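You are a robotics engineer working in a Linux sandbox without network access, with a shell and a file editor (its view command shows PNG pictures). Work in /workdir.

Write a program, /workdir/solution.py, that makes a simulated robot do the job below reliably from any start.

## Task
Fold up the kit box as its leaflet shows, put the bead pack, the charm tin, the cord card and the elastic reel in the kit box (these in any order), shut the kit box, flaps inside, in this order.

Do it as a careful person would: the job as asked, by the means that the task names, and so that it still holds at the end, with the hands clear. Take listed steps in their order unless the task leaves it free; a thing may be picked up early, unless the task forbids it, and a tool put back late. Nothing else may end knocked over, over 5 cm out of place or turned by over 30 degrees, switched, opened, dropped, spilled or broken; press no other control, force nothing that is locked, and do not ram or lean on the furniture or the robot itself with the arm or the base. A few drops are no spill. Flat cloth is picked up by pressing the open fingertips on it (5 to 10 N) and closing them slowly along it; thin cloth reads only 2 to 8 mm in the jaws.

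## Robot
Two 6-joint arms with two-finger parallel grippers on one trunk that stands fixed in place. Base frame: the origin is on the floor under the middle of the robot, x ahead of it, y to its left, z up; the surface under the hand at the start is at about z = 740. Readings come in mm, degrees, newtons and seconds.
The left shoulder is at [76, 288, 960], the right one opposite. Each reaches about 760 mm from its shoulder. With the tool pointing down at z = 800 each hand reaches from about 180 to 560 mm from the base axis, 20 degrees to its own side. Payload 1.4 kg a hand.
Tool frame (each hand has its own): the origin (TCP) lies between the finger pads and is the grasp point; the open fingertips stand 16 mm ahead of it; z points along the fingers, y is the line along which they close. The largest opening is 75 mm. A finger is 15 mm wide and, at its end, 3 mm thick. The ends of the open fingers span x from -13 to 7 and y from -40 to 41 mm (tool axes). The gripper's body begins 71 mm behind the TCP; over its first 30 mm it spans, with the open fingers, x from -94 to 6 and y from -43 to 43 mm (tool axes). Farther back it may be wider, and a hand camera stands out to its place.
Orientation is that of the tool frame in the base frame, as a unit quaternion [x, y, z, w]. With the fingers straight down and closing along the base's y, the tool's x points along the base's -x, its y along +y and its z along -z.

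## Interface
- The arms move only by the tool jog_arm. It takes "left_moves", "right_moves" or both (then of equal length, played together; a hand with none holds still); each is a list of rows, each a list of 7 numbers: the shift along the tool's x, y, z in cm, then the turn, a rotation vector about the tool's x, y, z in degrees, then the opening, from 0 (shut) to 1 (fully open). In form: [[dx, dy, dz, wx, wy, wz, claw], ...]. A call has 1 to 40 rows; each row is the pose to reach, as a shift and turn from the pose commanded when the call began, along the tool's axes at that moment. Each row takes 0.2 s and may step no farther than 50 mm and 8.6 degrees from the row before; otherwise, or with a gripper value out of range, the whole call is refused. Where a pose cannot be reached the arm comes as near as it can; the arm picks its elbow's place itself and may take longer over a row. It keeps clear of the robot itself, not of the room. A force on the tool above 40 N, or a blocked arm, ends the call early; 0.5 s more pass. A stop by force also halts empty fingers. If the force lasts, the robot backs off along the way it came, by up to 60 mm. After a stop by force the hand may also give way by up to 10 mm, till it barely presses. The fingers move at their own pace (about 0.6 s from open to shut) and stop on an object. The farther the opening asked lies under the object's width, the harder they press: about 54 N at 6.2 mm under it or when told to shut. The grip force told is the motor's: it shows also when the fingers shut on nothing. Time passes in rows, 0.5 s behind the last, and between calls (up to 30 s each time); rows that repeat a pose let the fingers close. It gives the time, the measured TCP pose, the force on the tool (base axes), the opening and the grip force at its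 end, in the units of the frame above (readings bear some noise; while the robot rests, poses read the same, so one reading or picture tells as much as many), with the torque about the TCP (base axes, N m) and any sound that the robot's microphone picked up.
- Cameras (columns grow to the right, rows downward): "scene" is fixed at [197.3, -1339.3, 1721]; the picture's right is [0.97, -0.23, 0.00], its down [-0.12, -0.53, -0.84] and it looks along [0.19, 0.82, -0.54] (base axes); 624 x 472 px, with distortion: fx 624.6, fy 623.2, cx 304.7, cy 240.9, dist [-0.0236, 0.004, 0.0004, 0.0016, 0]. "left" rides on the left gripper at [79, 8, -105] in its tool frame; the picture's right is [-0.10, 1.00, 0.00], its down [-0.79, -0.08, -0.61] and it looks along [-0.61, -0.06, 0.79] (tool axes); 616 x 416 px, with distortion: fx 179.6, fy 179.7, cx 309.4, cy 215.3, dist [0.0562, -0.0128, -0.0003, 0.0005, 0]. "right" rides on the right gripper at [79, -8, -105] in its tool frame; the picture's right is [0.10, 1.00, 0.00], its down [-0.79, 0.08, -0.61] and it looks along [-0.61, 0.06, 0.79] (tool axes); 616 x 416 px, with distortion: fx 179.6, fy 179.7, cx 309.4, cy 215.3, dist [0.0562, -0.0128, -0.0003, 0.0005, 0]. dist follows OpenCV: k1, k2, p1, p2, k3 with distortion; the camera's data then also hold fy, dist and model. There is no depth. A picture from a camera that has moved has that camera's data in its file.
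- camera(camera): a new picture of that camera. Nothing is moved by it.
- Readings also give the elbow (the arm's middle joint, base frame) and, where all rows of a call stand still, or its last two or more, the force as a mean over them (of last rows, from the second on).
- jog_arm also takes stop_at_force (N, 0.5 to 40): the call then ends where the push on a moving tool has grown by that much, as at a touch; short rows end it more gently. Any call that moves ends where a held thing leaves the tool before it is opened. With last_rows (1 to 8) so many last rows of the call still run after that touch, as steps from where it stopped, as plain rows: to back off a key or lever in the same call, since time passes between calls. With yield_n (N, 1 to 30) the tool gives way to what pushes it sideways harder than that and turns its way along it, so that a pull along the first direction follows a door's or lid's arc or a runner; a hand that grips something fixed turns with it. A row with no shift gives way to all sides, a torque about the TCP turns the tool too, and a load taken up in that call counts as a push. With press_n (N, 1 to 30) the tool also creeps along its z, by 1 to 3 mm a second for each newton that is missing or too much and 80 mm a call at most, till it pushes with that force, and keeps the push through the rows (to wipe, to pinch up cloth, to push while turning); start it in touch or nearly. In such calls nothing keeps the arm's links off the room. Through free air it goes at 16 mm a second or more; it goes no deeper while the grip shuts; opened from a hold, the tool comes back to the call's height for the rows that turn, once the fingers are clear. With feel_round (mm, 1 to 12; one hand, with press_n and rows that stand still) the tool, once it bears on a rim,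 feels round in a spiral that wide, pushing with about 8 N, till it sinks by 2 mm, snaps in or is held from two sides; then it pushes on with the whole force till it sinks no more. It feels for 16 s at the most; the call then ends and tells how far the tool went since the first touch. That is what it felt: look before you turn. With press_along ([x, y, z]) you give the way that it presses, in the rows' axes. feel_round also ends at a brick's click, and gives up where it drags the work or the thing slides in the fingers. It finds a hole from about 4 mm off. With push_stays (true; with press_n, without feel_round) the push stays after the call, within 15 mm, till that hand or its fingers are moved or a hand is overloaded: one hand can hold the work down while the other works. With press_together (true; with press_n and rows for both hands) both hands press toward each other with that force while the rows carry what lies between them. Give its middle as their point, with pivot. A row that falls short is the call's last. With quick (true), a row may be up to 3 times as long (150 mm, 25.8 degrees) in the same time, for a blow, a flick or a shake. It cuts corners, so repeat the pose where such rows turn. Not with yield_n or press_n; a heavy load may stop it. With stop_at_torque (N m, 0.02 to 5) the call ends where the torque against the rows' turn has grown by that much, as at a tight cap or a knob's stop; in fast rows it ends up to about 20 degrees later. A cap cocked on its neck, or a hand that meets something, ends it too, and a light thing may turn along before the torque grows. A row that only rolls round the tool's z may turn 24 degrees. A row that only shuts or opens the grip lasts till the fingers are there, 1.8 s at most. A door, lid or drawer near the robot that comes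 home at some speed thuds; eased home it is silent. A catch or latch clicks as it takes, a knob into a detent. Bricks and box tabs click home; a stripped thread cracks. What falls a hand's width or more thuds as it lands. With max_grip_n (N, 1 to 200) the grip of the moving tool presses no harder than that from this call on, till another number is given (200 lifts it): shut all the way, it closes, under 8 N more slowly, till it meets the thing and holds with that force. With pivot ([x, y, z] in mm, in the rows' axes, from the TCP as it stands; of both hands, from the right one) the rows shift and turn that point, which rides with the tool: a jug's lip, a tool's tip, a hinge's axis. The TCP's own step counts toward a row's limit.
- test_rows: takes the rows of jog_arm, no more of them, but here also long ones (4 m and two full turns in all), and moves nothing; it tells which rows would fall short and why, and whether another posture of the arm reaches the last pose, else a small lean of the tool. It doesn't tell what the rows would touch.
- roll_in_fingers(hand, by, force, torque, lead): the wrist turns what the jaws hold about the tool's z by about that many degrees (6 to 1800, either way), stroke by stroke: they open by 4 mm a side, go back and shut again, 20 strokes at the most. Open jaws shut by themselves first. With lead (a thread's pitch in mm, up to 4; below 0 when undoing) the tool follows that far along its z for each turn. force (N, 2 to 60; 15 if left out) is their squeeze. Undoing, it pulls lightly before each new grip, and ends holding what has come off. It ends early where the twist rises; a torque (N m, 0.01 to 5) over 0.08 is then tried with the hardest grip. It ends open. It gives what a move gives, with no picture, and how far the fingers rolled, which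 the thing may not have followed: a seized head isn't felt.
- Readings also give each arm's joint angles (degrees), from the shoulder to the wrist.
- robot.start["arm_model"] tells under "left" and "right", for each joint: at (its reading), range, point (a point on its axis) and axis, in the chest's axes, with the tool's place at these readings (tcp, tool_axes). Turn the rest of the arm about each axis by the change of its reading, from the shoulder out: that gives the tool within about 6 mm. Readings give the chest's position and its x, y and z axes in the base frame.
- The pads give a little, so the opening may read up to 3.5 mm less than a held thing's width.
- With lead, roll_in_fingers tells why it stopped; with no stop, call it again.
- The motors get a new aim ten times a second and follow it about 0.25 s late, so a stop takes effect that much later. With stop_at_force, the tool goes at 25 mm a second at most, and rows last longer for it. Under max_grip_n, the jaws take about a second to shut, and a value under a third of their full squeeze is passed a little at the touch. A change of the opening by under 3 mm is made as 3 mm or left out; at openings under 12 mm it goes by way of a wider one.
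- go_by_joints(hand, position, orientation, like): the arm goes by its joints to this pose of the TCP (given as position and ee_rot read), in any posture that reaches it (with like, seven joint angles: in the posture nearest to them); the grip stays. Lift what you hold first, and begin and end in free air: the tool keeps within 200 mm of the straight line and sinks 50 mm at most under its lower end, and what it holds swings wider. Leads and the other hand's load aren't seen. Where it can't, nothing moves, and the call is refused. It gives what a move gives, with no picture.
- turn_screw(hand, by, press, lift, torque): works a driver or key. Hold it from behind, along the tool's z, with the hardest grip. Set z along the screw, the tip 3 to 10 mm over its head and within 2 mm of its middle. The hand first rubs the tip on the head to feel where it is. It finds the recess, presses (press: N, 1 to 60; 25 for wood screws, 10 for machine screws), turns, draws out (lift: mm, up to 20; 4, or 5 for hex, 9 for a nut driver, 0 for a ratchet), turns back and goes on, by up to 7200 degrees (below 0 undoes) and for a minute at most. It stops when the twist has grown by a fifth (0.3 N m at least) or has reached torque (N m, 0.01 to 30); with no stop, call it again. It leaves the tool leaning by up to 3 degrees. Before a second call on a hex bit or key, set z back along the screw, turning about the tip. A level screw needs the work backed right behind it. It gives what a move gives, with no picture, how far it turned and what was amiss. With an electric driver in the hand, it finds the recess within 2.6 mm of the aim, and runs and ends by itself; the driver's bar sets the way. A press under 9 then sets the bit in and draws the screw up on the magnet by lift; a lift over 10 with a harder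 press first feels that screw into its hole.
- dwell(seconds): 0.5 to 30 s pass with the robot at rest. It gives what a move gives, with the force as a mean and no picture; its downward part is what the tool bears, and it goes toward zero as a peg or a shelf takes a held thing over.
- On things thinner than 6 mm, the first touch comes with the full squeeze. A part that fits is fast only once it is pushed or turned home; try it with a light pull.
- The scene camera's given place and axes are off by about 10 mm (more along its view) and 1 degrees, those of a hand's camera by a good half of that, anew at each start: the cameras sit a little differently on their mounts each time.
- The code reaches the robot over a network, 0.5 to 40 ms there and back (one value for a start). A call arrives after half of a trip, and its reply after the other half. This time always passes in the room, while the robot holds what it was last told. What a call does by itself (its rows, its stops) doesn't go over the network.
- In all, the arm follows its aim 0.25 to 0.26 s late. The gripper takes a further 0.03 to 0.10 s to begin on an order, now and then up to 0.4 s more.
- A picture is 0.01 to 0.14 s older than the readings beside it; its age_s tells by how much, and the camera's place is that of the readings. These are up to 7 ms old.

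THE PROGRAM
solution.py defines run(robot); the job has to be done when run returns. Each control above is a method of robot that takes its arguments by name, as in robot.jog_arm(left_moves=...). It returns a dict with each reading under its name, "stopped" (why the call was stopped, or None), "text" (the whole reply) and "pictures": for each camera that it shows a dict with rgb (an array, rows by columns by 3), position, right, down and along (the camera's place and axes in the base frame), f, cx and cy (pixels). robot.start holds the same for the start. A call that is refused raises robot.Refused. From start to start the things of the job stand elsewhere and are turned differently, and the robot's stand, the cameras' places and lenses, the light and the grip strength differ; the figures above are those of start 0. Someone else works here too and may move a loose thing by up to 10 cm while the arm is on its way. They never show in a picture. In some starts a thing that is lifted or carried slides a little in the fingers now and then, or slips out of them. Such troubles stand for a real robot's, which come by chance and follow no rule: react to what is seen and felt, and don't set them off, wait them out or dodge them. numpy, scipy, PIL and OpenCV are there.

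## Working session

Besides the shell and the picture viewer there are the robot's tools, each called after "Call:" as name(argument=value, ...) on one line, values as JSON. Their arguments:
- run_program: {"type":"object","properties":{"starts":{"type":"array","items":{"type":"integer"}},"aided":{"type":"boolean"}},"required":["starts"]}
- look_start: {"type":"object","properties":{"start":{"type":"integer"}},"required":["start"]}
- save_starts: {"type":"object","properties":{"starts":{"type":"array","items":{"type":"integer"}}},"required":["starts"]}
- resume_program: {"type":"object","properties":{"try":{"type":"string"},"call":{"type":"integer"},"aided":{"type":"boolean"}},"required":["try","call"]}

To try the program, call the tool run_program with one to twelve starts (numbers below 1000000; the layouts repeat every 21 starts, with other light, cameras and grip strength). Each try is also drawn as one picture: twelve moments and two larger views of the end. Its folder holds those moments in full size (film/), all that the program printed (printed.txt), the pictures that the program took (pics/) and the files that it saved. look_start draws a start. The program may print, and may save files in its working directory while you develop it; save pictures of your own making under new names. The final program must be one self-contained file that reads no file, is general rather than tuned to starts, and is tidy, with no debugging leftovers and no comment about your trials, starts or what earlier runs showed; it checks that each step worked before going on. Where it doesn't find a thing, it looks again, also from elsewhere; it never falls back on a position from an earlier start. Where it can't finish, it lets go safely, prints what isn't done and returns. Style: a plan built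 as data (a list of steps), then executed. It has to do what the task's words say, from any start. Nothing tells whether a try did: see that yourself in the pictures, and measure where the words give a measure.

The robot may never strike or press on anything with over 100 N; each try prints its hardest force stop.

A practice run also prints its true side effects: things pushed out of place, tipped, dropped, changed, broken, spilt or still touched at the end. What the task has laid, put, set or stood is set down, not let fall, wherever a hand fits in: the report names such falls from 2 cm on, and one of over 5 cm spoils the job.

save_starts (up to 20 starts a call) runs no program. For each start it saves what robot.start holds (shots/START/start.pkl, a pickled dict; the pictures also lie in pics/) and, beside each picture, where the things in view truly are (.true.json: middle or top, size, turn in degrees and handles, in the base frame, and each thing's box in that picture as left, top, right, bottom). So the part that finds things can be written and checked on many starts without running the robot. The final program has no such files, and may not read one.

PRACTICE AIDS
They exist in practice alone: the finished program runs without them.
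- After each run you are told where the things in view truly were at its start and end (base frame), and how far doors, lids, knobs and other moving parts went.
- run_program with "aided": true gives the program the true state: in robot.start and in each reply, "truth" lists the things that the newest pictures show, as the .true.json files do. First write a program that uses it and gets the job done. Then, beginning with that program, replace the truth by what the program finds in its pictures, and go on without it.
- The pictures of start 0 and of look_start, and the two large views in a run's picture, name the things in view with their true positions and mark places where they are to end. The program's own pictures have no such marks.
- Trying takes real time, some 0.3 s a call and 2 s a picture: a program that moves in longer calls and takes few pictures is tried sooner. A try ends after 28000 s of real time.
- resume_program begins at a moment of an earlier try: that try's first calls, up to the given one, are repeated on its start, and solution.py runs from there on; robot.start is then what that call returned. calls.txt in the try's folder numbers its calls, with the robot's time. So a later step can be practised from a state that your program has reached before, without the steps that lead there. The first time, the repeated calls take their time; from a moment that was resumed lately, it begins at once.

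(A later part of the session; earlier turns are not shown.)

```bash
cd /workdir && cat src/i_steps.py
```

```text
# ---------------------------------------------------------------- the steps

class Step:
    """A step has a title, the angles at which it leaves creases, its teams, and a way to perform it."""
    title, result, known_teams = "", {}, None

    def card(self, done=False, without=()):
        """Points on the card as it stands before or after this step."""
        steps = PLAN[:PLAN.index(self) + done]
        return card_points({name: angle for step in steps for name, angle in step.result.items()}, without)

    def teams(self, job):
        self.known_teams = self.known_teams or self.find_teams()
        return self.known_teams


class FoldUp(Step):
    """Bend a flat panel so far that it springs back to where it belongs.

    One finger presses the card onto the table, the other grips the panel's edge, and a roll of the hand takes the
    edge up.  Each such stroke leaves the panel steeper, till the jaws can shut and so fold it over.
    """
    LEVEL, ROLL, PRESS = -2.3, 27.0, 21.0

    def __init__(self, name, bend, rest, short, alongs):
        self.name, self.bend, self.rest, self.short, self.alongs = name, bend, rest, short, alongs
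        self.title, self.result, self.width = f"fold up the {name}", {name: rest}, PANELS[name].width
        self.push = -self.PRESS * Z - 3 * PANELS[name].outward

    def find_teams(self):
        first, last = self.inside(0), self.inside(90)
        keys = [(first, self.LEVEL, OPENING), (first, self.ROLL, OPENING), (last, self.ROLL, 10)]
        return [(part,) for hand in HANDS for part in clear_of(self.card(without=[self.name]), parts(
            hand, partial(astride, self.name), keys, self.alongs, (14, 22, 7), (1, -1), gap=OPENING, push=self.push))]

    def inside(self, angle):
        """How far inside the crease the inner finger stands, for a panel at this angle."""
        return min(OPENING - 5 - self.width * cos(angle), self.width)

    def opening(self, inside, roll, angle):
        """The opening at which the outer finger touches the panel: at its edge first, later on its face."""
        if angle < 90 + roll:
            return inside * cos(roll) + self.width * cos(angle - roll)
        return (inside * sin(angle) + HALF_CARD * (1 + cos(angle))) / sin(angle - roll)

    def stroke(self, arms, part, begin):
        """Take the panel on from an angle."""
        hand, inside, start = part.hand, self.inside(begin), self.LEVEL * (begin < 10)
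        at, push = partial(part.stroke, inside), {hand: self.push}

        def lifted(roll):
            slope = sin(begin - start) + inside * (sin(roll) - sin(start)) / self.width
            return roll + np.degrees(np.arcsin(min(slope, 0.95)))

        end = lifted(self.ROLL)
        if end > self.ROLL + 58:
            end = self.bend if inside > self.width - 4 else 125
        last = self.opening(inside, self.ROLL, end) - (1 if end > 100 else 7)
        arms.go({hand: shift(z=8) @ at(start, OPENING)})
        arms.go({hand: shift(z=-1) @ at(start, OPENING)}, {hand: -1.5 * Z}, mm=4, hold=1)
        arms.go({hand: at(start, OPENING)}, {hand: -self.PRESS * Z})
        gap, before = self.opening(inside, start, begin), np.inf
        while arms.gap(hand) < before - 1.5:
            before = arms.gap(hand)
            arms.go({hand: at(start, gap)}, push, {hand: gap - 12}, hold=2, max_grip_n=13)
        for roll, squeeze in ((13, 12), (self.ROLL, 8)):
            gap = self.opening(inside, roll, lifted(roll))
            arms.go({hand: at(roll, gap)}, push, {hand: max(gap - 12, last)}, degrees=2, max_grip_n=squeeze)
        if end > 100:
            arms.go({hand: at(self.ROLL, last)}, push, {hand: last}, mm=2.5, hold=2, gradually=True, max_grip_n=13)
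        if end > 140:
            arms.wait(6)
        arms.go({hand: at(self.ROLL, arms.gap(hand))}, {hand: -8 * Z})
        arms.go({hand: at(self.ROLL, OPENING)}, {hand: -4 * Z}, {hand: OPENING}, mm=12, gradually=True, max_grip_n=200)

    def perform(self, job, part):
        arms, tracker, above = job.arms, job.tracker, part.stroke(self.inside(0), 0, OPENING)
        job.approach({part.hand: above}, gap={part.hand: OPENING})
        for _ in range(6):
            self.stroke(arms, part, tracker.angles[self.name])
            arms.go({part.hand: [shift(z=35) @ arms.aim(part.hand), shift(z=85) @ above]}, hold=1)
            tracker.scan(job.look(part.hand, mm=8, unknown=[self.name]), {self.name: np.arange(0, 130, 3)})
            if tracker.angles[self.name] > self.rest - self.short:
                return
        raise Failed(f"it stands at {tracker.angles[self.name]:.0f} degrees")


class FoldEar(Step):
    """Swing an ear in past its place, so that it springs back to lie along the wall."""

    def __init__(self, hand, end):
        self.hand, self.name, self.side = hand, f"{hand} {end} ear", f"{hand} side"
        self.title, self.result = f"fold in the {self.name}", {self.name: 88}

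    def with_holders(self, workers):
        spots = [(-SIGN[self.hand] * x, 0) for x in (35, 15)]
        return pairs(clear_of(self.card(without=[self.name]), workers, -3),
                     clear_of(self.card(done=True), holders(OTHER[self.hand], spots, OUTWARD[OTHER[self.hand]])))

    def check(self, job):
        job.tracker.expect_angles(self.result)
        angles = job.measure({self.side: np.arange(55, 96, 8), self.name: np.arange(0, 121, 8)})
        if angles[self.name] < 68:
            raise Failed(f"it stands at {angles[self.name]:.0f} degrees")


class FoldBackEar(FoldEar):
    def __init__(self, hand):
        super().__init__(hand, "back")

    def find_teams(self):
        keys = [(-45, 45), (25,), (90,), (165,)]
        return self.with_holders(parts(self.hand, partial(at_back_ear, self.hand), keys, (22, 10), (50, 25), (0, 18)))

    def perform(self, job, worker, holder):
        arms, hand, stroke = job.arms, self.hand, worker.stroke
        job.approach({hand: stroke(-45, 45), holder.hand: holder.stroke()})
        job.hold(holder, 12)
        arms.go({hand: stroke(-45, 45)})
        for begin, end in ((-20, 25), (25, 80), (80, 140), (140, 165)):
            push = 1.2 * np.array([-SIGN[hand] * cos(end), -sin(end), 0])
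            arms.go({hand: [stroke(angle) for angle in np.linspace(begin, end, 6)[1:]]}, push={hand: push}, mm=10)
        arms.go({hand: [stroke(angle) for angle in (140, 115, 90, 70)]}, mm=15)
        self.check(job)


class FoldFrontEar(FoldEar):
    def __init__(self, hand):
        super().__init__(hand, "front")

    def find_teams(self):
        keys = [(-5,), (90,), (170,)]
        return self.with_holders(parts(self.hand, partial(on_front_ear, self.hand), keys, (10, 25, 40), (10, 24), gap=6))

    def perform(self, job, worker, holder):
        arms, hand, stroke = job.arms, self.hand, worker.stroke
        begin = job.tracker.angles[self.name] - 5
        job.approach({hand: stroke(begin), holder.hand: holder.stroke()}, gap={hand: 42})
        job.hold(holder, 12)
        arms.go({hand: stroke(begin)})
        arms.go({hand: stroke(begin + 15)}, gap={hand: 22})
        arms.go({hand: stroke(begin + 35)}, gap={hand: 6}, hold=3)
        arms.go({hand: [stroke(angle) for angle in np.linspace(begin + 45, 170, 14)]}, mm=10, degrees=8, hold=2)
        arms.go({hand: [stroke(angle) for angle in (160, 140, 120, 100, 88)]}, gap={hand: 12}, degrees=8)
        self.check(job)


class LockFront(Step):
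    """Raise the front wall, roll the inner wall over the ears and press its tabs into their slots."""
    title, result = "raise and lock the front wall", {"front wall": 90, "wall top": 81, "inner wall": 98}
    TILT = about(np.array([0.0, 260.0, 0.0]), X, -5.5)

    def find_teams(self):
        grips = parts("left", partial(on_side, "left"), [()], (90, 270), (15, 30), (15, -15, 30))
        workers = parts("right", at_front, [(-8,), (12,), (90,), (150,), (200,), (250,)], (10, 35), (15, 28))
        return pairs(workers, clear_of(self.card(without=["left side"]), grips))

    def get_under(self, job, stroke, grip):
        """Tip the front off the table and slide the other hand's fingers under it."""
        arms, wedge = job.arms, stroke(12)
        wedge = shift(z=8 - tip_of(wedge)[2]) @ wedge
        arms.go({"left": self.TILT @ grip, "right": shift(y=-32, z=40) @ wedge})
        arms.go({"right": shift(y=-28) @ wedge})
        arms.go({"right": wedge}, mm=8)
        arms.go({"left": grip, "right": wedge}, push={"left": (0, -2, -6), "right": (0, 2, 2)}, mm=5, hold=2)

    def perform(self, job, worker, holder):
        arms, stroke, grip = job.arms, worker.stroke, holder.stroke()
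        along, pitch = stroke.args
        contact = partial(front_contact, along)
        upright = turn(Y, -pitch) @ attitude(270, 0, 0, -1)

        def keep_up():
            """The box goes with the hand that pinches it."""
            held = arms.frame @ arms.pose("left") @ inverse(grip)
            yaw = bearing(*held[:2, 0])
            corner = apply(held, tip_of(grip)) - turn(Z, yaw) @ tip_of(grip)
            job.tracker.expect_place((*corner[:2], yaw))
            arms.frame = on_table(job.tracker.place)

        job.approach({"left": grip, "right": stroke(-8)}, gap={"left": 48})
        job.pinch(holder)
        self.get_under(job, stroke, grip)
        arms.go({"left": grip}, push={"left": -16 * Z})
        keep_up()
        stage = job.follow("right", stroke, contact, 12, 90, 2.5, 6, between=keep_up)
        job.follow("right", stroke, contact, stage, 250, 4, 10, gap=front_gap, step=14, between=keep_up)
        for gap, force in ((20, 4), (15, 6), (12, 8), (0, 10)):
            job.braced("right", reach((along, -66 + max(gap, 9) / 2, 18), upright), -force * Z,
                       gap={"right": gap}, mm=4, hold=2)
        arms.go({"right": reach((along, -61, 18), upright)}, gap={"right": 30}, hold=3)
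        keep_up()
        arms.heard = ""
        arms.go({"right": reach((along, -61, 62), upright)})
        arms.go({"right": reach((along, -60, 60), upright)}, gap={"right": 0}, hold=3)
        arms.go({"right": reach((along, -60, 50), upright)}, mm=5)
        for force in (5, 12, 18):
            arms.go({"right": reach((along, -60, 46), upright)}, push={"right": -force * Z}, hold=2)
            if "click" in arms.heard:
                break
        job.ease(*HANDS)
        arms.go({"left": arms.aim("left")}, gap={"left": 24}, hold=2)
        job.tracker.expect_angles({**self.result, **{f"{h} {n}": 90 for h in HANDS for n in ("side", "front ear")}})
        if "click" not in arms.heard:
            raise Failed("the tabs did not click")
        job.measure()


class RaiseLid(Step):
    """Lift the lid by its flap, so that it stays far enough off the table for a hand to get behind it."""
    title, result = "raise the lid", {"back wall": 18, "lid": 29}

    @staticmethod
    def under_flap(pitch, side, raised, flap=48.0, off=3.0):
        place = fold({"back wall": 0.42 * raised, "lid": 0.58 * raised, "flap": flap})["flap"]
        return reach(apply(place, (0, 239, -off)), attitude(90, np.interp(raised, [0, 90], [55, 35]), pitch, side))

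    def find_teams(self):
        workers = parts("left", self.under_flap, [(0,), (50,), (105,)], (15, 28, 0), (1,))
        return pairs(workers, clear_of(self.card(done=True), holders("right", [(0, 12)], 270)))

    def perform(self, job, worker, holder):
        arms = job.arms
        stroke = partial(worker.stroke, flap=job.tracker.angles["flap"])

        def contact(raised):
            return tip_of(stroke(raised)), unit(tip_of(stroke(raised + 1)) - tip_of(stroke(raised)))

        job.approach({"left": shift(y=35) @ stroke(0), "right": holder.stroke()})
        job.hold(holder, 18)
        arms.go({"left": shift(y=35) @ stroke(0)})
        arms.go({"left": stroke(0)}, mm=8)
        job.follow("left", stroke, contact, 0, 105, 2, 7, step=15)
        job.braced("left", [stroke(raised) for raised in (90, 70, 50, 35)] + [shift(y=35) @ stroke(35)], np.zeros(3))
        job.tracker.expect_angles(self.result)
        angles = job.measure({"back wall": np.arange(0, 41, 5), "lid": np.arange(0, 51, 5)})
        if angles["back wall"] + angles["lid"] < 35:
            raise Failed("it lies too low")


class Pack(Step):
    """Take a good from where it lies and set it down on the box's floor."""

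    def __init__(self, name):
        self.name, self.good, self.title = name, GOODS[name], f"put the {name} in the box"

    def span(self, camera):
        """The good's size along the jaws, with the camera at a bearing from its length."""
        return self.good.length if camera % 180 else self.good.width

    def best_pick(self, job, hand, camera, pitch):
        """The margin and the stroke of the best grasp that can end with this attitude in the box."""
        place = job.table.goods[self.name]
        turns = range(0, 360, 20) if self.good.round else (0, 180)
        picks = parts(hand, grasp, [((0, 0), job.table.foot(place))], [camera + t for t in turns], [pitch],
                      gap=min(self.span(camera) + 24, OPENING))
        return max(((job.planner.margin(pick, on_table([place]), self.name)[0] + pick.cost, pick.stroke)
                    for pick in picks), key=lambda rated: rated[0])

    def teams(self, job):
        if self.name not in job.table.goods:
            self.find(job)
        packed = [step.good for step in PLAN[:PLAN.index(self)] if isinstance(step, Pack)]
        tops = [patch(np.subtract(g.slot, 40), np.add(g.slot, 40), 4, 3 + g.height - TABLE) for g in packed]
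        points = np.vstack([self.card()] + [top[g.distance(top, (*g.slot, 0), g.length) < 0] for g, top in zip(packed, tops)])
        teams = []
        for hand, camera in itertools.product(("right", "left"), (180, 270, 0, 90)):
            drops = parts(hand, grasp, [(self.good.slot, 3.0)], [camera], (21, 12, 30, 38), gap=self.span(camera) + 6)
            for drop in clear_of(points, drops, 0):
                margin = self.best_pick(job, hand, *drop.stroke.args)[0]
                drop.cost += max(7 - margin, 0) + (self.span(camera) > 50)
                teams.append((drop,))
        return teams

    def find(self, job):
        for views in SURVEY:
            if job.spot(self.name, job.view(views)) is not None:
                return
        raise Failed("it is not to be seen")

    def take(self, job, hand, camera, pitch):
        arms, table = job.arms, job.table
        stroke, first = self.best_pick(job, hand, camera, pitch)[1], table.goods[self.name]

        def over(height):
            place = table.goods[self.name]
            return inverse(arms.frame) @ on_table(place) @ stroke((0, 0), table.foot(place) + height)

        arms.rise(*HANDS, height=100)
        arms.travel({hand: over(85), OTHER[hand]: None}, gap={hand: OPENING})
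        for height in (32, 20):
            picture = arms.picture(hand)
            if job.spot(self.name, [picture], table.goods[self.name]) is None and job.spot(self.name, [picture]) is None:
                del table.goods[self.name]
                raise Failed("it is gone")
            if norm(table.goods[self.name][:2] - first[:2]) > 30:
                raise Failed("it has been moved")
            arms.go({hand: over(height)}, mm=15, hold=1)
        arms.go({hand: over(20)}, gap={hand: self.span(camera) + 24})
        arms.go({hand: over(0)}, mm=8, hold=1)
        arms.go({hand: over(0)}, gap={hand: 0.0}, hold=6, max_grip_n=16)
        self.check_held(job, hand, camera)
        arms.go({hand: over(58)}, mm=20)

    def check_held(self, job, hand, camera):
        if abs(job.arms.gap(hand) - self.span(camera)) > 7:
            del job.table.goods[self.name]
            raise Failed("it is not between the fingers")

    def perform(self, job, drop):
        arms, hand, (camera, pitch) = job.arms, drop.hand, drop.stroke.args
        self.take(job, hand, camera, pitch)
        self.check_held(job, hand, camera)
        arms.travel({hand: drop.stroke(self.good.slot, 64)})
        self.check_held(job, hand, camera)
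        job.take_in([arms.picture(hand)], job.tracker.place, 4)
        arms.go({hand: drop.stroke(self.good.slot, 52)}, mm=10, hold=1)
        arms.go({hand: drop.stroke(self.good.slot, 8)}, mm=12)
        arms.go({hand: drop.stroke(self.good.slot, 3)}, push={hand: -1.5 * Z}, mm=3, hold=1)
        self.check_held(job, hand, camera)
        del job.table.goods[self.name]
        arms.go({hand: arms.pose(hand)}, gap={hand: arms.gap(hand) + 9}, hold=3, max_grip_n=200)
        arms.rise(hand, height=100)


class Shut(Step):
    """Push the lid over, steer its flap behind the front wall with a finger, and press it down."""
    title, result = "shut the box", {"back wall": 90, "lid": 90, "flap": 90}
    RADIUS = 60.0

    def find_teams(self):
        pushers = parts("left", on_lid, [(18, 29, self.RADIUS, 60, 20), (90, 40, self.RADIUS, 40),
                                         (90, 65, self.RADIUS, 35), (90, 90, self.RADIUS, 35)], (15, 28, 0), (1,))
        guides = parts("right", before_box, [(-45, 43, 60), (-45, 43, 60), (-96, 59, 13), (-50, 51, 13)], (20, 30, 10), (-1,))
        return pairs(pushers, guides)

    def perform(self, job, pusher, guide):
        arms, front = job.arms, guide.stroke
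        wall, lid = (job.tracker.angles[name] for name in ("back wall", "lid"))

        def stroke(raised, off=0.0):
            back = np.interp(raised, [wall + lid, 135], [wall, 91])
            return pusher.stroke(back, raised - back, self.RADIUS, np.interp(raised, [45, 140], [60, 35]), off)

        def contact(raised):
            return tip_of(stroke(raised)), unit(tip_of(stroke(raised + 4)) - tip_of(stroke(raised - 4)))

        behind = stroke(wall + lid, 14)
        job.approach({"left": shift(y=85) @ behind, "right": front(-45, 43, 60)})
        arms.go({"left": shift(y=70, z=25) @ behind, "right": front(-45, 52, 60)})
        arms.go({"right": front(-45, 43, 60)}, push={"right": (0, 1, -12)}, mm=5, hold=2)
        arms.go({"left": behind}, mm=15)
        job.follow("left", stroke, contact, wall + lid, 153, 2, 8, step=15)
        arms.go({"left": stroke(154), "right": front(-45, 48, 60)}, push={"left": (0, -1.2, -2.5)})
        job.steer({"left": stroke(154), "right": front(-47, 54, 60)}, 2)
        arms.go({"right": [front(-75, 60, 60), front(-100, 64, 45), front(-98, 59, 13)]}, mm=12, push={"right": arms.push("right")})
        job.steer({"left": stroke(159), "right": front(-94, 59, 13)}, 2)
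        for y, z in ((-78, 59), (-72, 56), (-66, 53), (-60, 51), (-55, 50)):
            job.steer({"left": stroke(158), "right": front(y, z, 13)})
        for _ in range(6):
            job.steer({"left": stroke(158), "right": front(-50, 51, 13)})
            if arms.tip("right")[1] > -53:
                break
        for raised in (162, 166, 169, 170, 170, 170):
            job.steer({"left": stroke(raised), "right": front(-51, 51, 13)})
            if arms.tip("left")[2] < tip_of(stroke(167))[2]:
                break
        arms.go({"right": front(-80, 56, 13)}, mm=10)
        arms.go({"left": stroke(176)}, push={"left": (0, -2, -4)}, mm=4)
        job.steer({"left": stroke(182)}, 3)
        job.ease("left")
        job.tracker.expect_angles(self.result)
        angles = job.measure({"back wall": np.arange(40, 91, 10), "lid": np.arange(30, 97, 6)})
        if angles["back wall"] + angles["lid"] < 170:
            raise Failed("the lid stands open")


PLAN = [
    FoldUp("left side", 152, 83, 12, (0, 25, -25)), FoldUp("right side", 152, 83, 12, (0, 25, -25)),
    FoldBackEar("left"), FoldFrontEar("left"), FoldBackEar("right"), FoldFrontEar("right"),
    LockFront(),
    FoldUp("flap", 106, 48, 7, (0, 35, -35)),
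    FoldUp("left wing", 175, 100, 12, (0, -12, 12)), FoldUp("right wing", 175, 100, 12, (0, -12, 12)),
    RaiseLid(),
    Pack("bead pack"), Pack("cord card"), Pack("charm tin"), Pack("elastic reel"),
    Shut(),
]
ATTEMPTS = 4


def attempt(job, steps):
    """Do the first of these steps, again if it fails."""
    for left in reversed(range(ATTEMPTS)):
        try:
            return steps[0].perform(job, *job.make_ready(steps))
        except Failed as trouble:
            print(f"{steps[0].title}: {trouble}")
            job.let_go()
            if not left:
                raise


def run(robot):
    job, todo = Job(robot), list(PLAN)
    try:
        job.survey()
        while todo:
            attempt(job, todo)
            todo.pop(0)
    except (Failed, robot.Refused) as trouble:
        print(f"Giving up: {trouble}. Not done: {'; '.join(step.title for step in todo)}.")
    job.arms.rise(*HANDS, height=job.headroom() + 40)
```

```bash
cd /workdir && cat src/d_motion.py src/f_planner.py
```

```text
# ---------------------------------------------------------------- moving the soft arms

FRICTION = np.array([0.22, 0.8, 0.55, 0.45, 0.5, 0.35])     # how far each joint trails its command
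STIFFNESS = np.array([80.0, 80.0, 80.0, 10.0, 10.0, 10.0])  # N m per radian
FLEX = np.array([0.14, 0.11, 0.11, 0.02, 0.03, 0.03])       # the links give so much more, unseen by the readings
MOST_LEAD = (120.0, 17.0)                                   # mm, degrees; farther off its command, an arm is blocked
JAW_STEP = 3.5                                              # the least by which the opening can be changed
PARK = np.array([0.0, 12.0, 108.0, 55.0, 90.0, 0.0])        # joint angles out of the other arm's way


def give(hand, q, push):
    """How far the motors give under the push of the tip, and how far that moves the tip and turns the tool."""
    R, origin, centres, axes = arm_chain(hand, q)
    levers = np.cross(axes, (origin + R @ APEX)[..., None, :] - centres)
    radians = (levers @ push[..., None])[..., 0] / 1000 / STIFFNESS
    moved, turned = ((radians[..., None] * rates).sum(-2) for rates in (levers, axes))
    return np.degrees(radians), moved, np.degrees(turned)


def strain(hand, q, push):
    """A push as a share of the most that the arm can exert."""
    return np.maximum(*(norm(lead) / most for lead, most in zip(give(hand, q, push)[1:], MOST_LEAD)))


@dataclass
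class Arm:
    sent: np.ndarray        # the pose that the robot was last told
    target: np.ndarray      # the joint readings that are wanted
    gap: float
    sliding: np.ndarray = field(default_factory=lambda: np.zeros(6))    # which way each joint last went
    push: np.ndarray = field(default_factory=lambda: np.zeros(3))       # the force that the tip exerts
    lead: np.ndarray = field(default_factory=lambda: np.zeros(6))       # how far the motors give under it


class Arms:
    """Moves both tools to true poses, given in a working frame, and lets their tips push."""

    def __init__(self, robot, tracker):
        self.robot, self.tracker, self.reply = robot, tracker, robot.start
        self.frame, self.heard = np.eye(4), ""
        self.arm = {hand: self.at_rest(hand, read_tool(self.reply, hand)) for hand in HANDS}

    def at_rest(self, hand, T):
        return Arm(T, joints_for(hand, T), min(self.gap(hand), OPENING))

    def joints(self, hand):
        """The joint readings, less what the links give under the load."""
        arm, read = self.arm[hand], joints_for(hand, read_tool(self.reply, hand))
        return read - FLEX * (arm.target + (1 + FLEX) * arm.lead - read)

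    def gap(self, hand):
        return self.reply[f"{hand}_finger_gap"]

    def squeeze(self, hand):
        return self.reply[f"{hand}_grasp_force"]

    def pose(self, hand):
        return inverse(self.frame) @ self.tracker.tool(hand, self.joints(hand))

    def aim(self, hand):
        return inverse(self.frame) @ self.tracker.tool(hand, self.arm[hand].target)

    def tip(self, hand):
        return tip_of(self.pose(hand))

    def push(self, hand):
        return self.frame[:3, :3].T @ self.arm[hand].push

    def compliance(self, hand):
        """How far the tip moves per newton along each axis."""
        axes = self.frame[:3, :3]
        return give(hand, self.arm[hand].target, axes.T)[1] @ axes

    def go(self, paths, push=None, gap=None, mm=30.0, degrees=6.0, hold=0, **options):
        """Take hands through poses together; hands that are not named keep their pose and push."""
        paths = {h: list(path) if isinstance(path, list) else [path] for h, path in paths.items()}
        count = max(map(len, paths.values()))
        paths = {h: [self.aim(h)] + path + path[-1:] * (count - len(path)) for h, path in paths.items()}
        rows = {h: [] for h in paths}
        for k in range(count):
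            n = max(steps_between(path[k], path[k + 1], mm, degrees) for path in paths.values())
            for h, path in paths.items():
                rows[h] += [self.frame @ blend(path[k], path[k + 1], (i + 1) / n) for i in range(n)]
        self.run({h: self.tracker.joints(h, np.array(poses)) for h, poses in rows.items()}, push, gap, hold, **options)

    def run(self, routes, push=None, gap=None, hold=0, gradually=False, **options):
        """Follow rows of joint angles, leading each joint by its friction and by the load it is to bear."""
        for hand, route in routes.items():
            if joint_slack(route).min() < -7 or (abs(route - np.clip(route, *LIMITS.T)) > 1.5).any():
                raise Failed(f"the {hand} hand cannot reach")
        commands = {}
        for hand, route in routes.items():
            arm, commands[hand] = self.arm[hand], []
            wanted = self.frame[:3, :3] @ (push or {}).get(hand, np.zeros(3))
            before, arm.gap = arm.gap, float(np.clip((gap or {}).get(hand, arm.gap), 0, OPENING))
            for i, q in enumerate(list(route) + [route[-1]] * hold):
                arm.push = wanted if i or len(route) + hold == 1 else (arm.push + wanted) / 2
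                arm.push = arm.push / max(strain(hand, q, arm.push), 1.0)
                lead = give(hand, q, arm.push)[0]
                arm.sliding = np.clip(arm.sliding + 4 * (q - arm.target) + (lead - arm.lead), -1, 1)
                arm.target, arm.lead = q, lead
                command = q + arm.sliding * FRICTION + (1 + FLEX) * lead
                command[2] = max(command[2], FOREARM_BEND + 4)
                to_go = gradually * max(1 - (i + 1) / len(route), 0) * (before - arm.gap)
                commands[hand].append((tool_at(hand, np.clip(command, *(LIMITS + (0.5, -0.5)).T)),
                                       arm.gap + JAW_STEP * int(to_go / JAW_STEP)))
        self.send([dict(zip(commands, row)) for row in zip(*commands.values())], options)

    def send(self, todo, options):
        """Jog through commanded poses and openings, in calls and steps of the size that the robot takes."""
        def jog(hand, T, gap):
            D = inverse(self.arm[hand].sent) @ T
            return [*map(float, D[:3, 3] / 10), *map(float, rotation_vector(D[:3, :3])), gap / OPENING]

        while todo:
            rows, last = [], {h: self.arm[h].sent for h in todo[0]}
            for row in todo:
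                n = max(steps_between(last[h], T, 48, 8.4) for h, (T, _) in row.items())
                rows += [{h: (blend(last[h], T, (i + 1) / n), gap) for h, (T, gap) in row.items()} for i in range(n)]
                last = {h: T for h, (T, _) in row.items()}
            batch, todo = rows[:40], rows[40:]
            self.reply = self.robot.jog_arm(**{f"{h}_moves": [jog(h, *row[h]) for row in batch] for h in last}, **options)
            text, stopped = self.reply["text"], self.reply["stopped"]
            self.heard += "".join(line for line in text.splitlines() if line.startswith("heard"))
            if stopped and "left the tool" in stopped:
                done = int(stopped.split("row ")[1].split()[0])
                resting = {h: (arm.sent, arm.gap) for h, arm in self.arm.items()}
                todo = [{**resting, **row} for row in batch[min(done, len(batch) - 1):] + todo]
                self.get_in_step()
            elif stopped or "out of reach" in text:
                self.get_in_step()
                self.arm = {hand: self.at_rest(hand, self.arm[hand].sent) for hand in HANDS}
                raise Failed(stopped or "a pose was out of reach")
            else:
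                for hand, (T, _) in batch[-1].items():
                    self.arm[hand].sent = T

    def get_in_step(self):
        """After a stop the robot's command is known only roughly; a move by the joints sets it anew."""
        for hand in HANDS:
            self.arm[hand].sent = read_tool(self.reply, hand)
            try:
                self.reply = self.robot.go_by_joints(
                    hand=hand, position=list(self.reply[f"{hand}_position"]),
                    orientation=list(self.reply[f"{hand}_ee_rot"]), like=list(self.reply[f"{hand}_joint angles"]))
            except self.robot.Refused as refusal:
                print(f"the {hand} arm is out of step: {refusal}")

    def rise(self, *hands, height=110.0, gap=None):
        """Lift hands straight up from where they are till their tips are that high over the table."""
        paths = {}
        for hand in hands:
            T = self.pose(hand)
            lift = TABLE + height - apply(self.frame, tip_of(T))[2]
            if lift > 1:
                self.arm[hand].target = self.joints(hand)
                paths[hand] = shift(z=lift) @ T
        if paths:
            self.go(paths, gap=gap)

    def swing(self, stops):
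        """Rows of joint angles through stops, along which no tip sinks under its way's ends."""
        rows = {h: [] for h in stops}
        for k in range(len(next(iter(stops.values()))) - 1):
            n = max(int((abs(q[k + 1] - q[k]) / [5, 5, 6, 7, 7, 8]).max()) + 1 for q in stops.values())
            for hand, q in stops.items():
                low = min(tip_of(tool_at(hand, end))[2] for end in q[k:k + 2])
                for share in np.arange(1, n + 1) / n:
                    T = tool_at(hand, q[k] + share * (q[k + 1] - q[k]))
                    rows[hand].append(shift(z=max(0.0, low - tip_of(T)[2])) @ T)
        return rows

    def travel(self, goals, gap=None):
        """Swing raised hands to far poses (None parks one), round each other if need be."""
        ends = {h: PARK if T is None else self.tracker.joints(h, self.frame @ T) for h, T in goals.items()}
        ways = []
        for detour in ((), *[(h,) for h in goals], tuple(goals)):
            stops = {}
            for hand, end in ends.items():
                now = self.arm[hand].target
                aside = [np.r_[PARK[:5], q[5]] for q in (now, end)] if hand in detour else [now] * 2 * bool(detour)
                stops[hand] = [now, *aside, end]
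            rows = self.swing(stops)
            poses = [rows.get(h) or itertools.repeat(tool_at(h, self.arm[h].target)) for h in HANDS]
            ways.append((min(hands_apart(*pair) for pair in zip(*poses)), rows))
            if ways[-1][0] > 25:
                break
        rows = max(ways, key=lambda way: way[0])[1]
        self.run({h: joints_for(h, np.array(poses)) for h, poses in rows.items()}, gap=gap, hold=1)

    def wait(self, seconds):
        self.reply = self.robot.dwell(seconds=seconds)

    def picture(self, hand):
        lens = self.robot.camera(camera=hand)["pictures"][hand]
        flex = joints_for(hand, read_tool(self.reply, hand)) - self.joints(hand)
        return Picture(hand, lens, joints_for(hand, read_camera(lens) @ inverse(self.tracker.mounts[hand])) - flex,
                       self.gap(hand))


# ---------------------------------------------------------------- choosing how and where to work

ENOUGH, AMPLE = 4.0, 11.0       # margins, in degrees of a joint or mm of room
TRUNK = 185.0                   # the robot's body ends behind this x


@dataclass(eq=False)
class Part:
    """One way for a hand to do its part of a step: a function that gives its poses, and the telling ones."""
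    hand: str
    stroke: object
    poses: np.ndarray
    cost: float = 0.0
    gap: float = 0.0
    push: object = None     # the force that it needs in its first pose


def parts(hand, stroke, keys, *options, gap=0.0, push=None):
    """A part for each choice of the stroke's leading arguments; values that are listed later cost more."""
    found = []
    for choice in itertools.product(*map(enumerate, options)):
        ranks, values = zip(*choice)
        bound = partial(stroke, *values)
        found.append(Part(hand, bound, np.array([bound(*key) for key in keys]), 0.4 * sum(ranks), gap, push))
    return found


def card_points(angles, without=()):
    """Points on the card in the box frame, but for some panels."""
    owners, points = np.r_[RIM_OWNER, FACE_OWNER], np.vstack([RIM_POINT, FACE_POINT])
    keep = ~np.isin(owners, [NAMES.index(name) for name in without])
    return carried(np.array(list(fold(angles).values())), owners[keep], points[keep])


def clear_of(points, options, room=3.0):
    """Those parts in which the hand stays off the table and off those points that stand up from it."""
    def gap_to(part, T):
        local, balls = apply(inverse(T), points[points[:, 2] > 8]), BALLS[part.hand][:-3]
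        x, y, back = local[:, 0], abs(local[:, 1]), APEX[2] - local[:, 2]
        fingers = np.max([x - 7, 0.73 * (-x - 0.93 * back), y - part.gap / 2 - 3 - 0.23 * back, -back, back - 87], 0)
        body = norm(local[:, None] - balls[:, :3]) - balls[:, 3]
        return np.r_[fingers, body.ravel(), apply(T, balls[:, :3])[:, 2] - balls[:, 3]].min()

    return [part for part in options if min(gap_to(part, T) for T in part.poses) > room]


def pairs(firsts, seconds, room=12.0):
    """Those pairs of parts in which the two hands stay apart."""
    def apart(a, b):
        left, right = (a, b) if a.hand == "left" else (b, a)
        return min(hands_apart(*poses) for poses in zip(*np.broadcast_arrays(left.poses, right.poses)))

    return [(a, b) for a in firsts for b in seconds if apart(a, b) > room]


class Planner:
    """Rates teams of parts at places of the box, and finds the way to a better place."""
    STEP = np.array([15.0, 15.0, 7.5])

    def __init__(self, tracker, table):
        self.tracker, self.table = tracker, table

    def margin(self, part, frames, but=None):
        """How far a part stays from the arm's limits and from knocking into things, at each frame."""
        T = frames[:, None] @ part.poses
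        q = self.tracker.joints(part.hand, T)
        margin = joint_slack(q).min(1)
        near = margin > -5
        balls = np.vstack([BALLS[part.hand], [[*(APEX + side * part.gap / 2 * Y), 5] for side in (-1, 1)]])
        centres = balls[:, :3] @ T[near, :, :3, :3].swapaxes(-1, -2) + T[near, :, None, :3, 3]
        room = np.minimum(self.table.room(centres, but), centres[..., 0] - TRUNK) - balls[:, 3]
        support = np.where(centres[..., 2] < TABLE + 4, self.table.from_edge(centres) - 10, AMPLE)
        margin[near] = np.minimum(margin[near], np.minimum(room, support).min((1, 2)))
        if part.push is not None:
            strength = 30 * (1.2 - strain(part.hand, q[near, 0], frames[near, :3, :3] @ part.push))
            margin[near] = np.minimum(margin[near], strength)
        return np.minimum(margin, AMPLE) - part.cost

    def rate(self, teams, places):
        """The margin of each team at each place."""
        frames = on_table(np.reshape(places, (-1, 3)))
        margins = {part: self.margin(part, frames) for part in {part for team in teams for part in team}}
        return np.array([np.min([margins[part] for part in team], 0) - 0.05 * sum(part.cost for part in team)
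                         for team in teams], "f4")

    def choose(self, teams):
        """The best team where the box is now, and its margin."""
        margins = self.rate(teams, self.tracker.place)[:, 0]
        return teams[margins.argmax()], margins.max()

    def freedom(self, places):
        """How far the box stays from things, and its floor from tipping over the table's edge."""
        frames = on_table(places)
        outline = carried(np.array(list(fold(self.tracker.angles).values())), RIM_OWNER, RIM_POINT)[RIM_CUT][::5]
        world = np.vstack([outline, grid((-96, 96), (-64, 64), [0])]) @ frames[:, :3, :3].swapaxes(1, 2)
        world += frames[:, None, :3, 3]
        return np.minimum(self.table.room(world).min(1) * 1.5, self.table.from_edge(world[:, -4:]).min(1) + 15)

    def route(self, grips, coming):
        """Places along which to slide the box, by any of these grips, to where the coming steps' teams can work."""
        here = self.tracker.place
        first, last = (np.round((np.array(end) - here) / self.STEP) for end in ((320, -90, -150), (620, 430, 75)))
        ranges = [np.arange(min(a, 0), max(b, 0) + 1) for a, b in zip(first, last)]
        cells = grid(*ranges)
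        places, start = here + cells * self.STEP, np.flatnonzero(~cells.any(1))[0]
        freedom = self.freedom(places)
        nodes = np.flatnonzero(freedom > min(freedom[start], 6) - 3)
        nodes = nodes[(self.rate(grips, places[nodes]).max(0) > 1) | (nodes == start)]
        places, freedom, start = places[nodes], freedom[nodes], np.searchsorted(nodes, start)
        a, b = cKDTree(cells[nodes]).query_pairs(1.8, output_type="ndarray").T
        toll = 1 + np.square(np.maximum(22 - freedom, 0) / 8)
        lengths = norm((places[a] - places[b]) * (1, 1, 3)) * (toll[a] + toll[b]) / 2
        costs, before = sparse.csgraph.dijkstra(sparse.coo_matrix((lengths, (a, b)), (len(nodes),) * 2),
                                                False, start, True)
        goals = np.flatnonzero(np.isfinite(costs) & (freedom > min(10, freedom[np.isfinite(costs)].max() - 1)))
        margin = self.rate(next(coming), places[goals]).max(0)
        keep = margin >= min(ENOUGH + 3, margin.max() - 1)
        goals, margin = goals[keep], margin[keep]
        for teams in coming:
            joint = np.minimum(margin, self.rate(teams, places[goals]).max(0))
            if joint.max() < ENOUGH + 2:
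                break
            goals, margin = goals[joint >= ENOUGH + 2], joint[joint >= ENOUGH + 2]
        path = [goals[np.argmax(50 * margin + 4 * np.minimum(freedom[goals], 30) - costs[goals])]]
        while path[-1] != start:
            path.append(before[path[-1]])
        path = places[path[::-1]]
        path[1:-1] = (path[:-2] + 2 * path[1:-1] + path[2:]) / 4
        return path

    def leg(self, grips, path):
        """The grip that gets farthest along a path, and that much of the path."""
        margins = np.minimum.accumulate(self.rate(grips, path), 1)
        count = max((margins > min(0.5, margins[:, 1].max() - 0.5)).sum(1).max(), 2)
        return grips[margins[:, count - 1].argmax()], path[:count]
```

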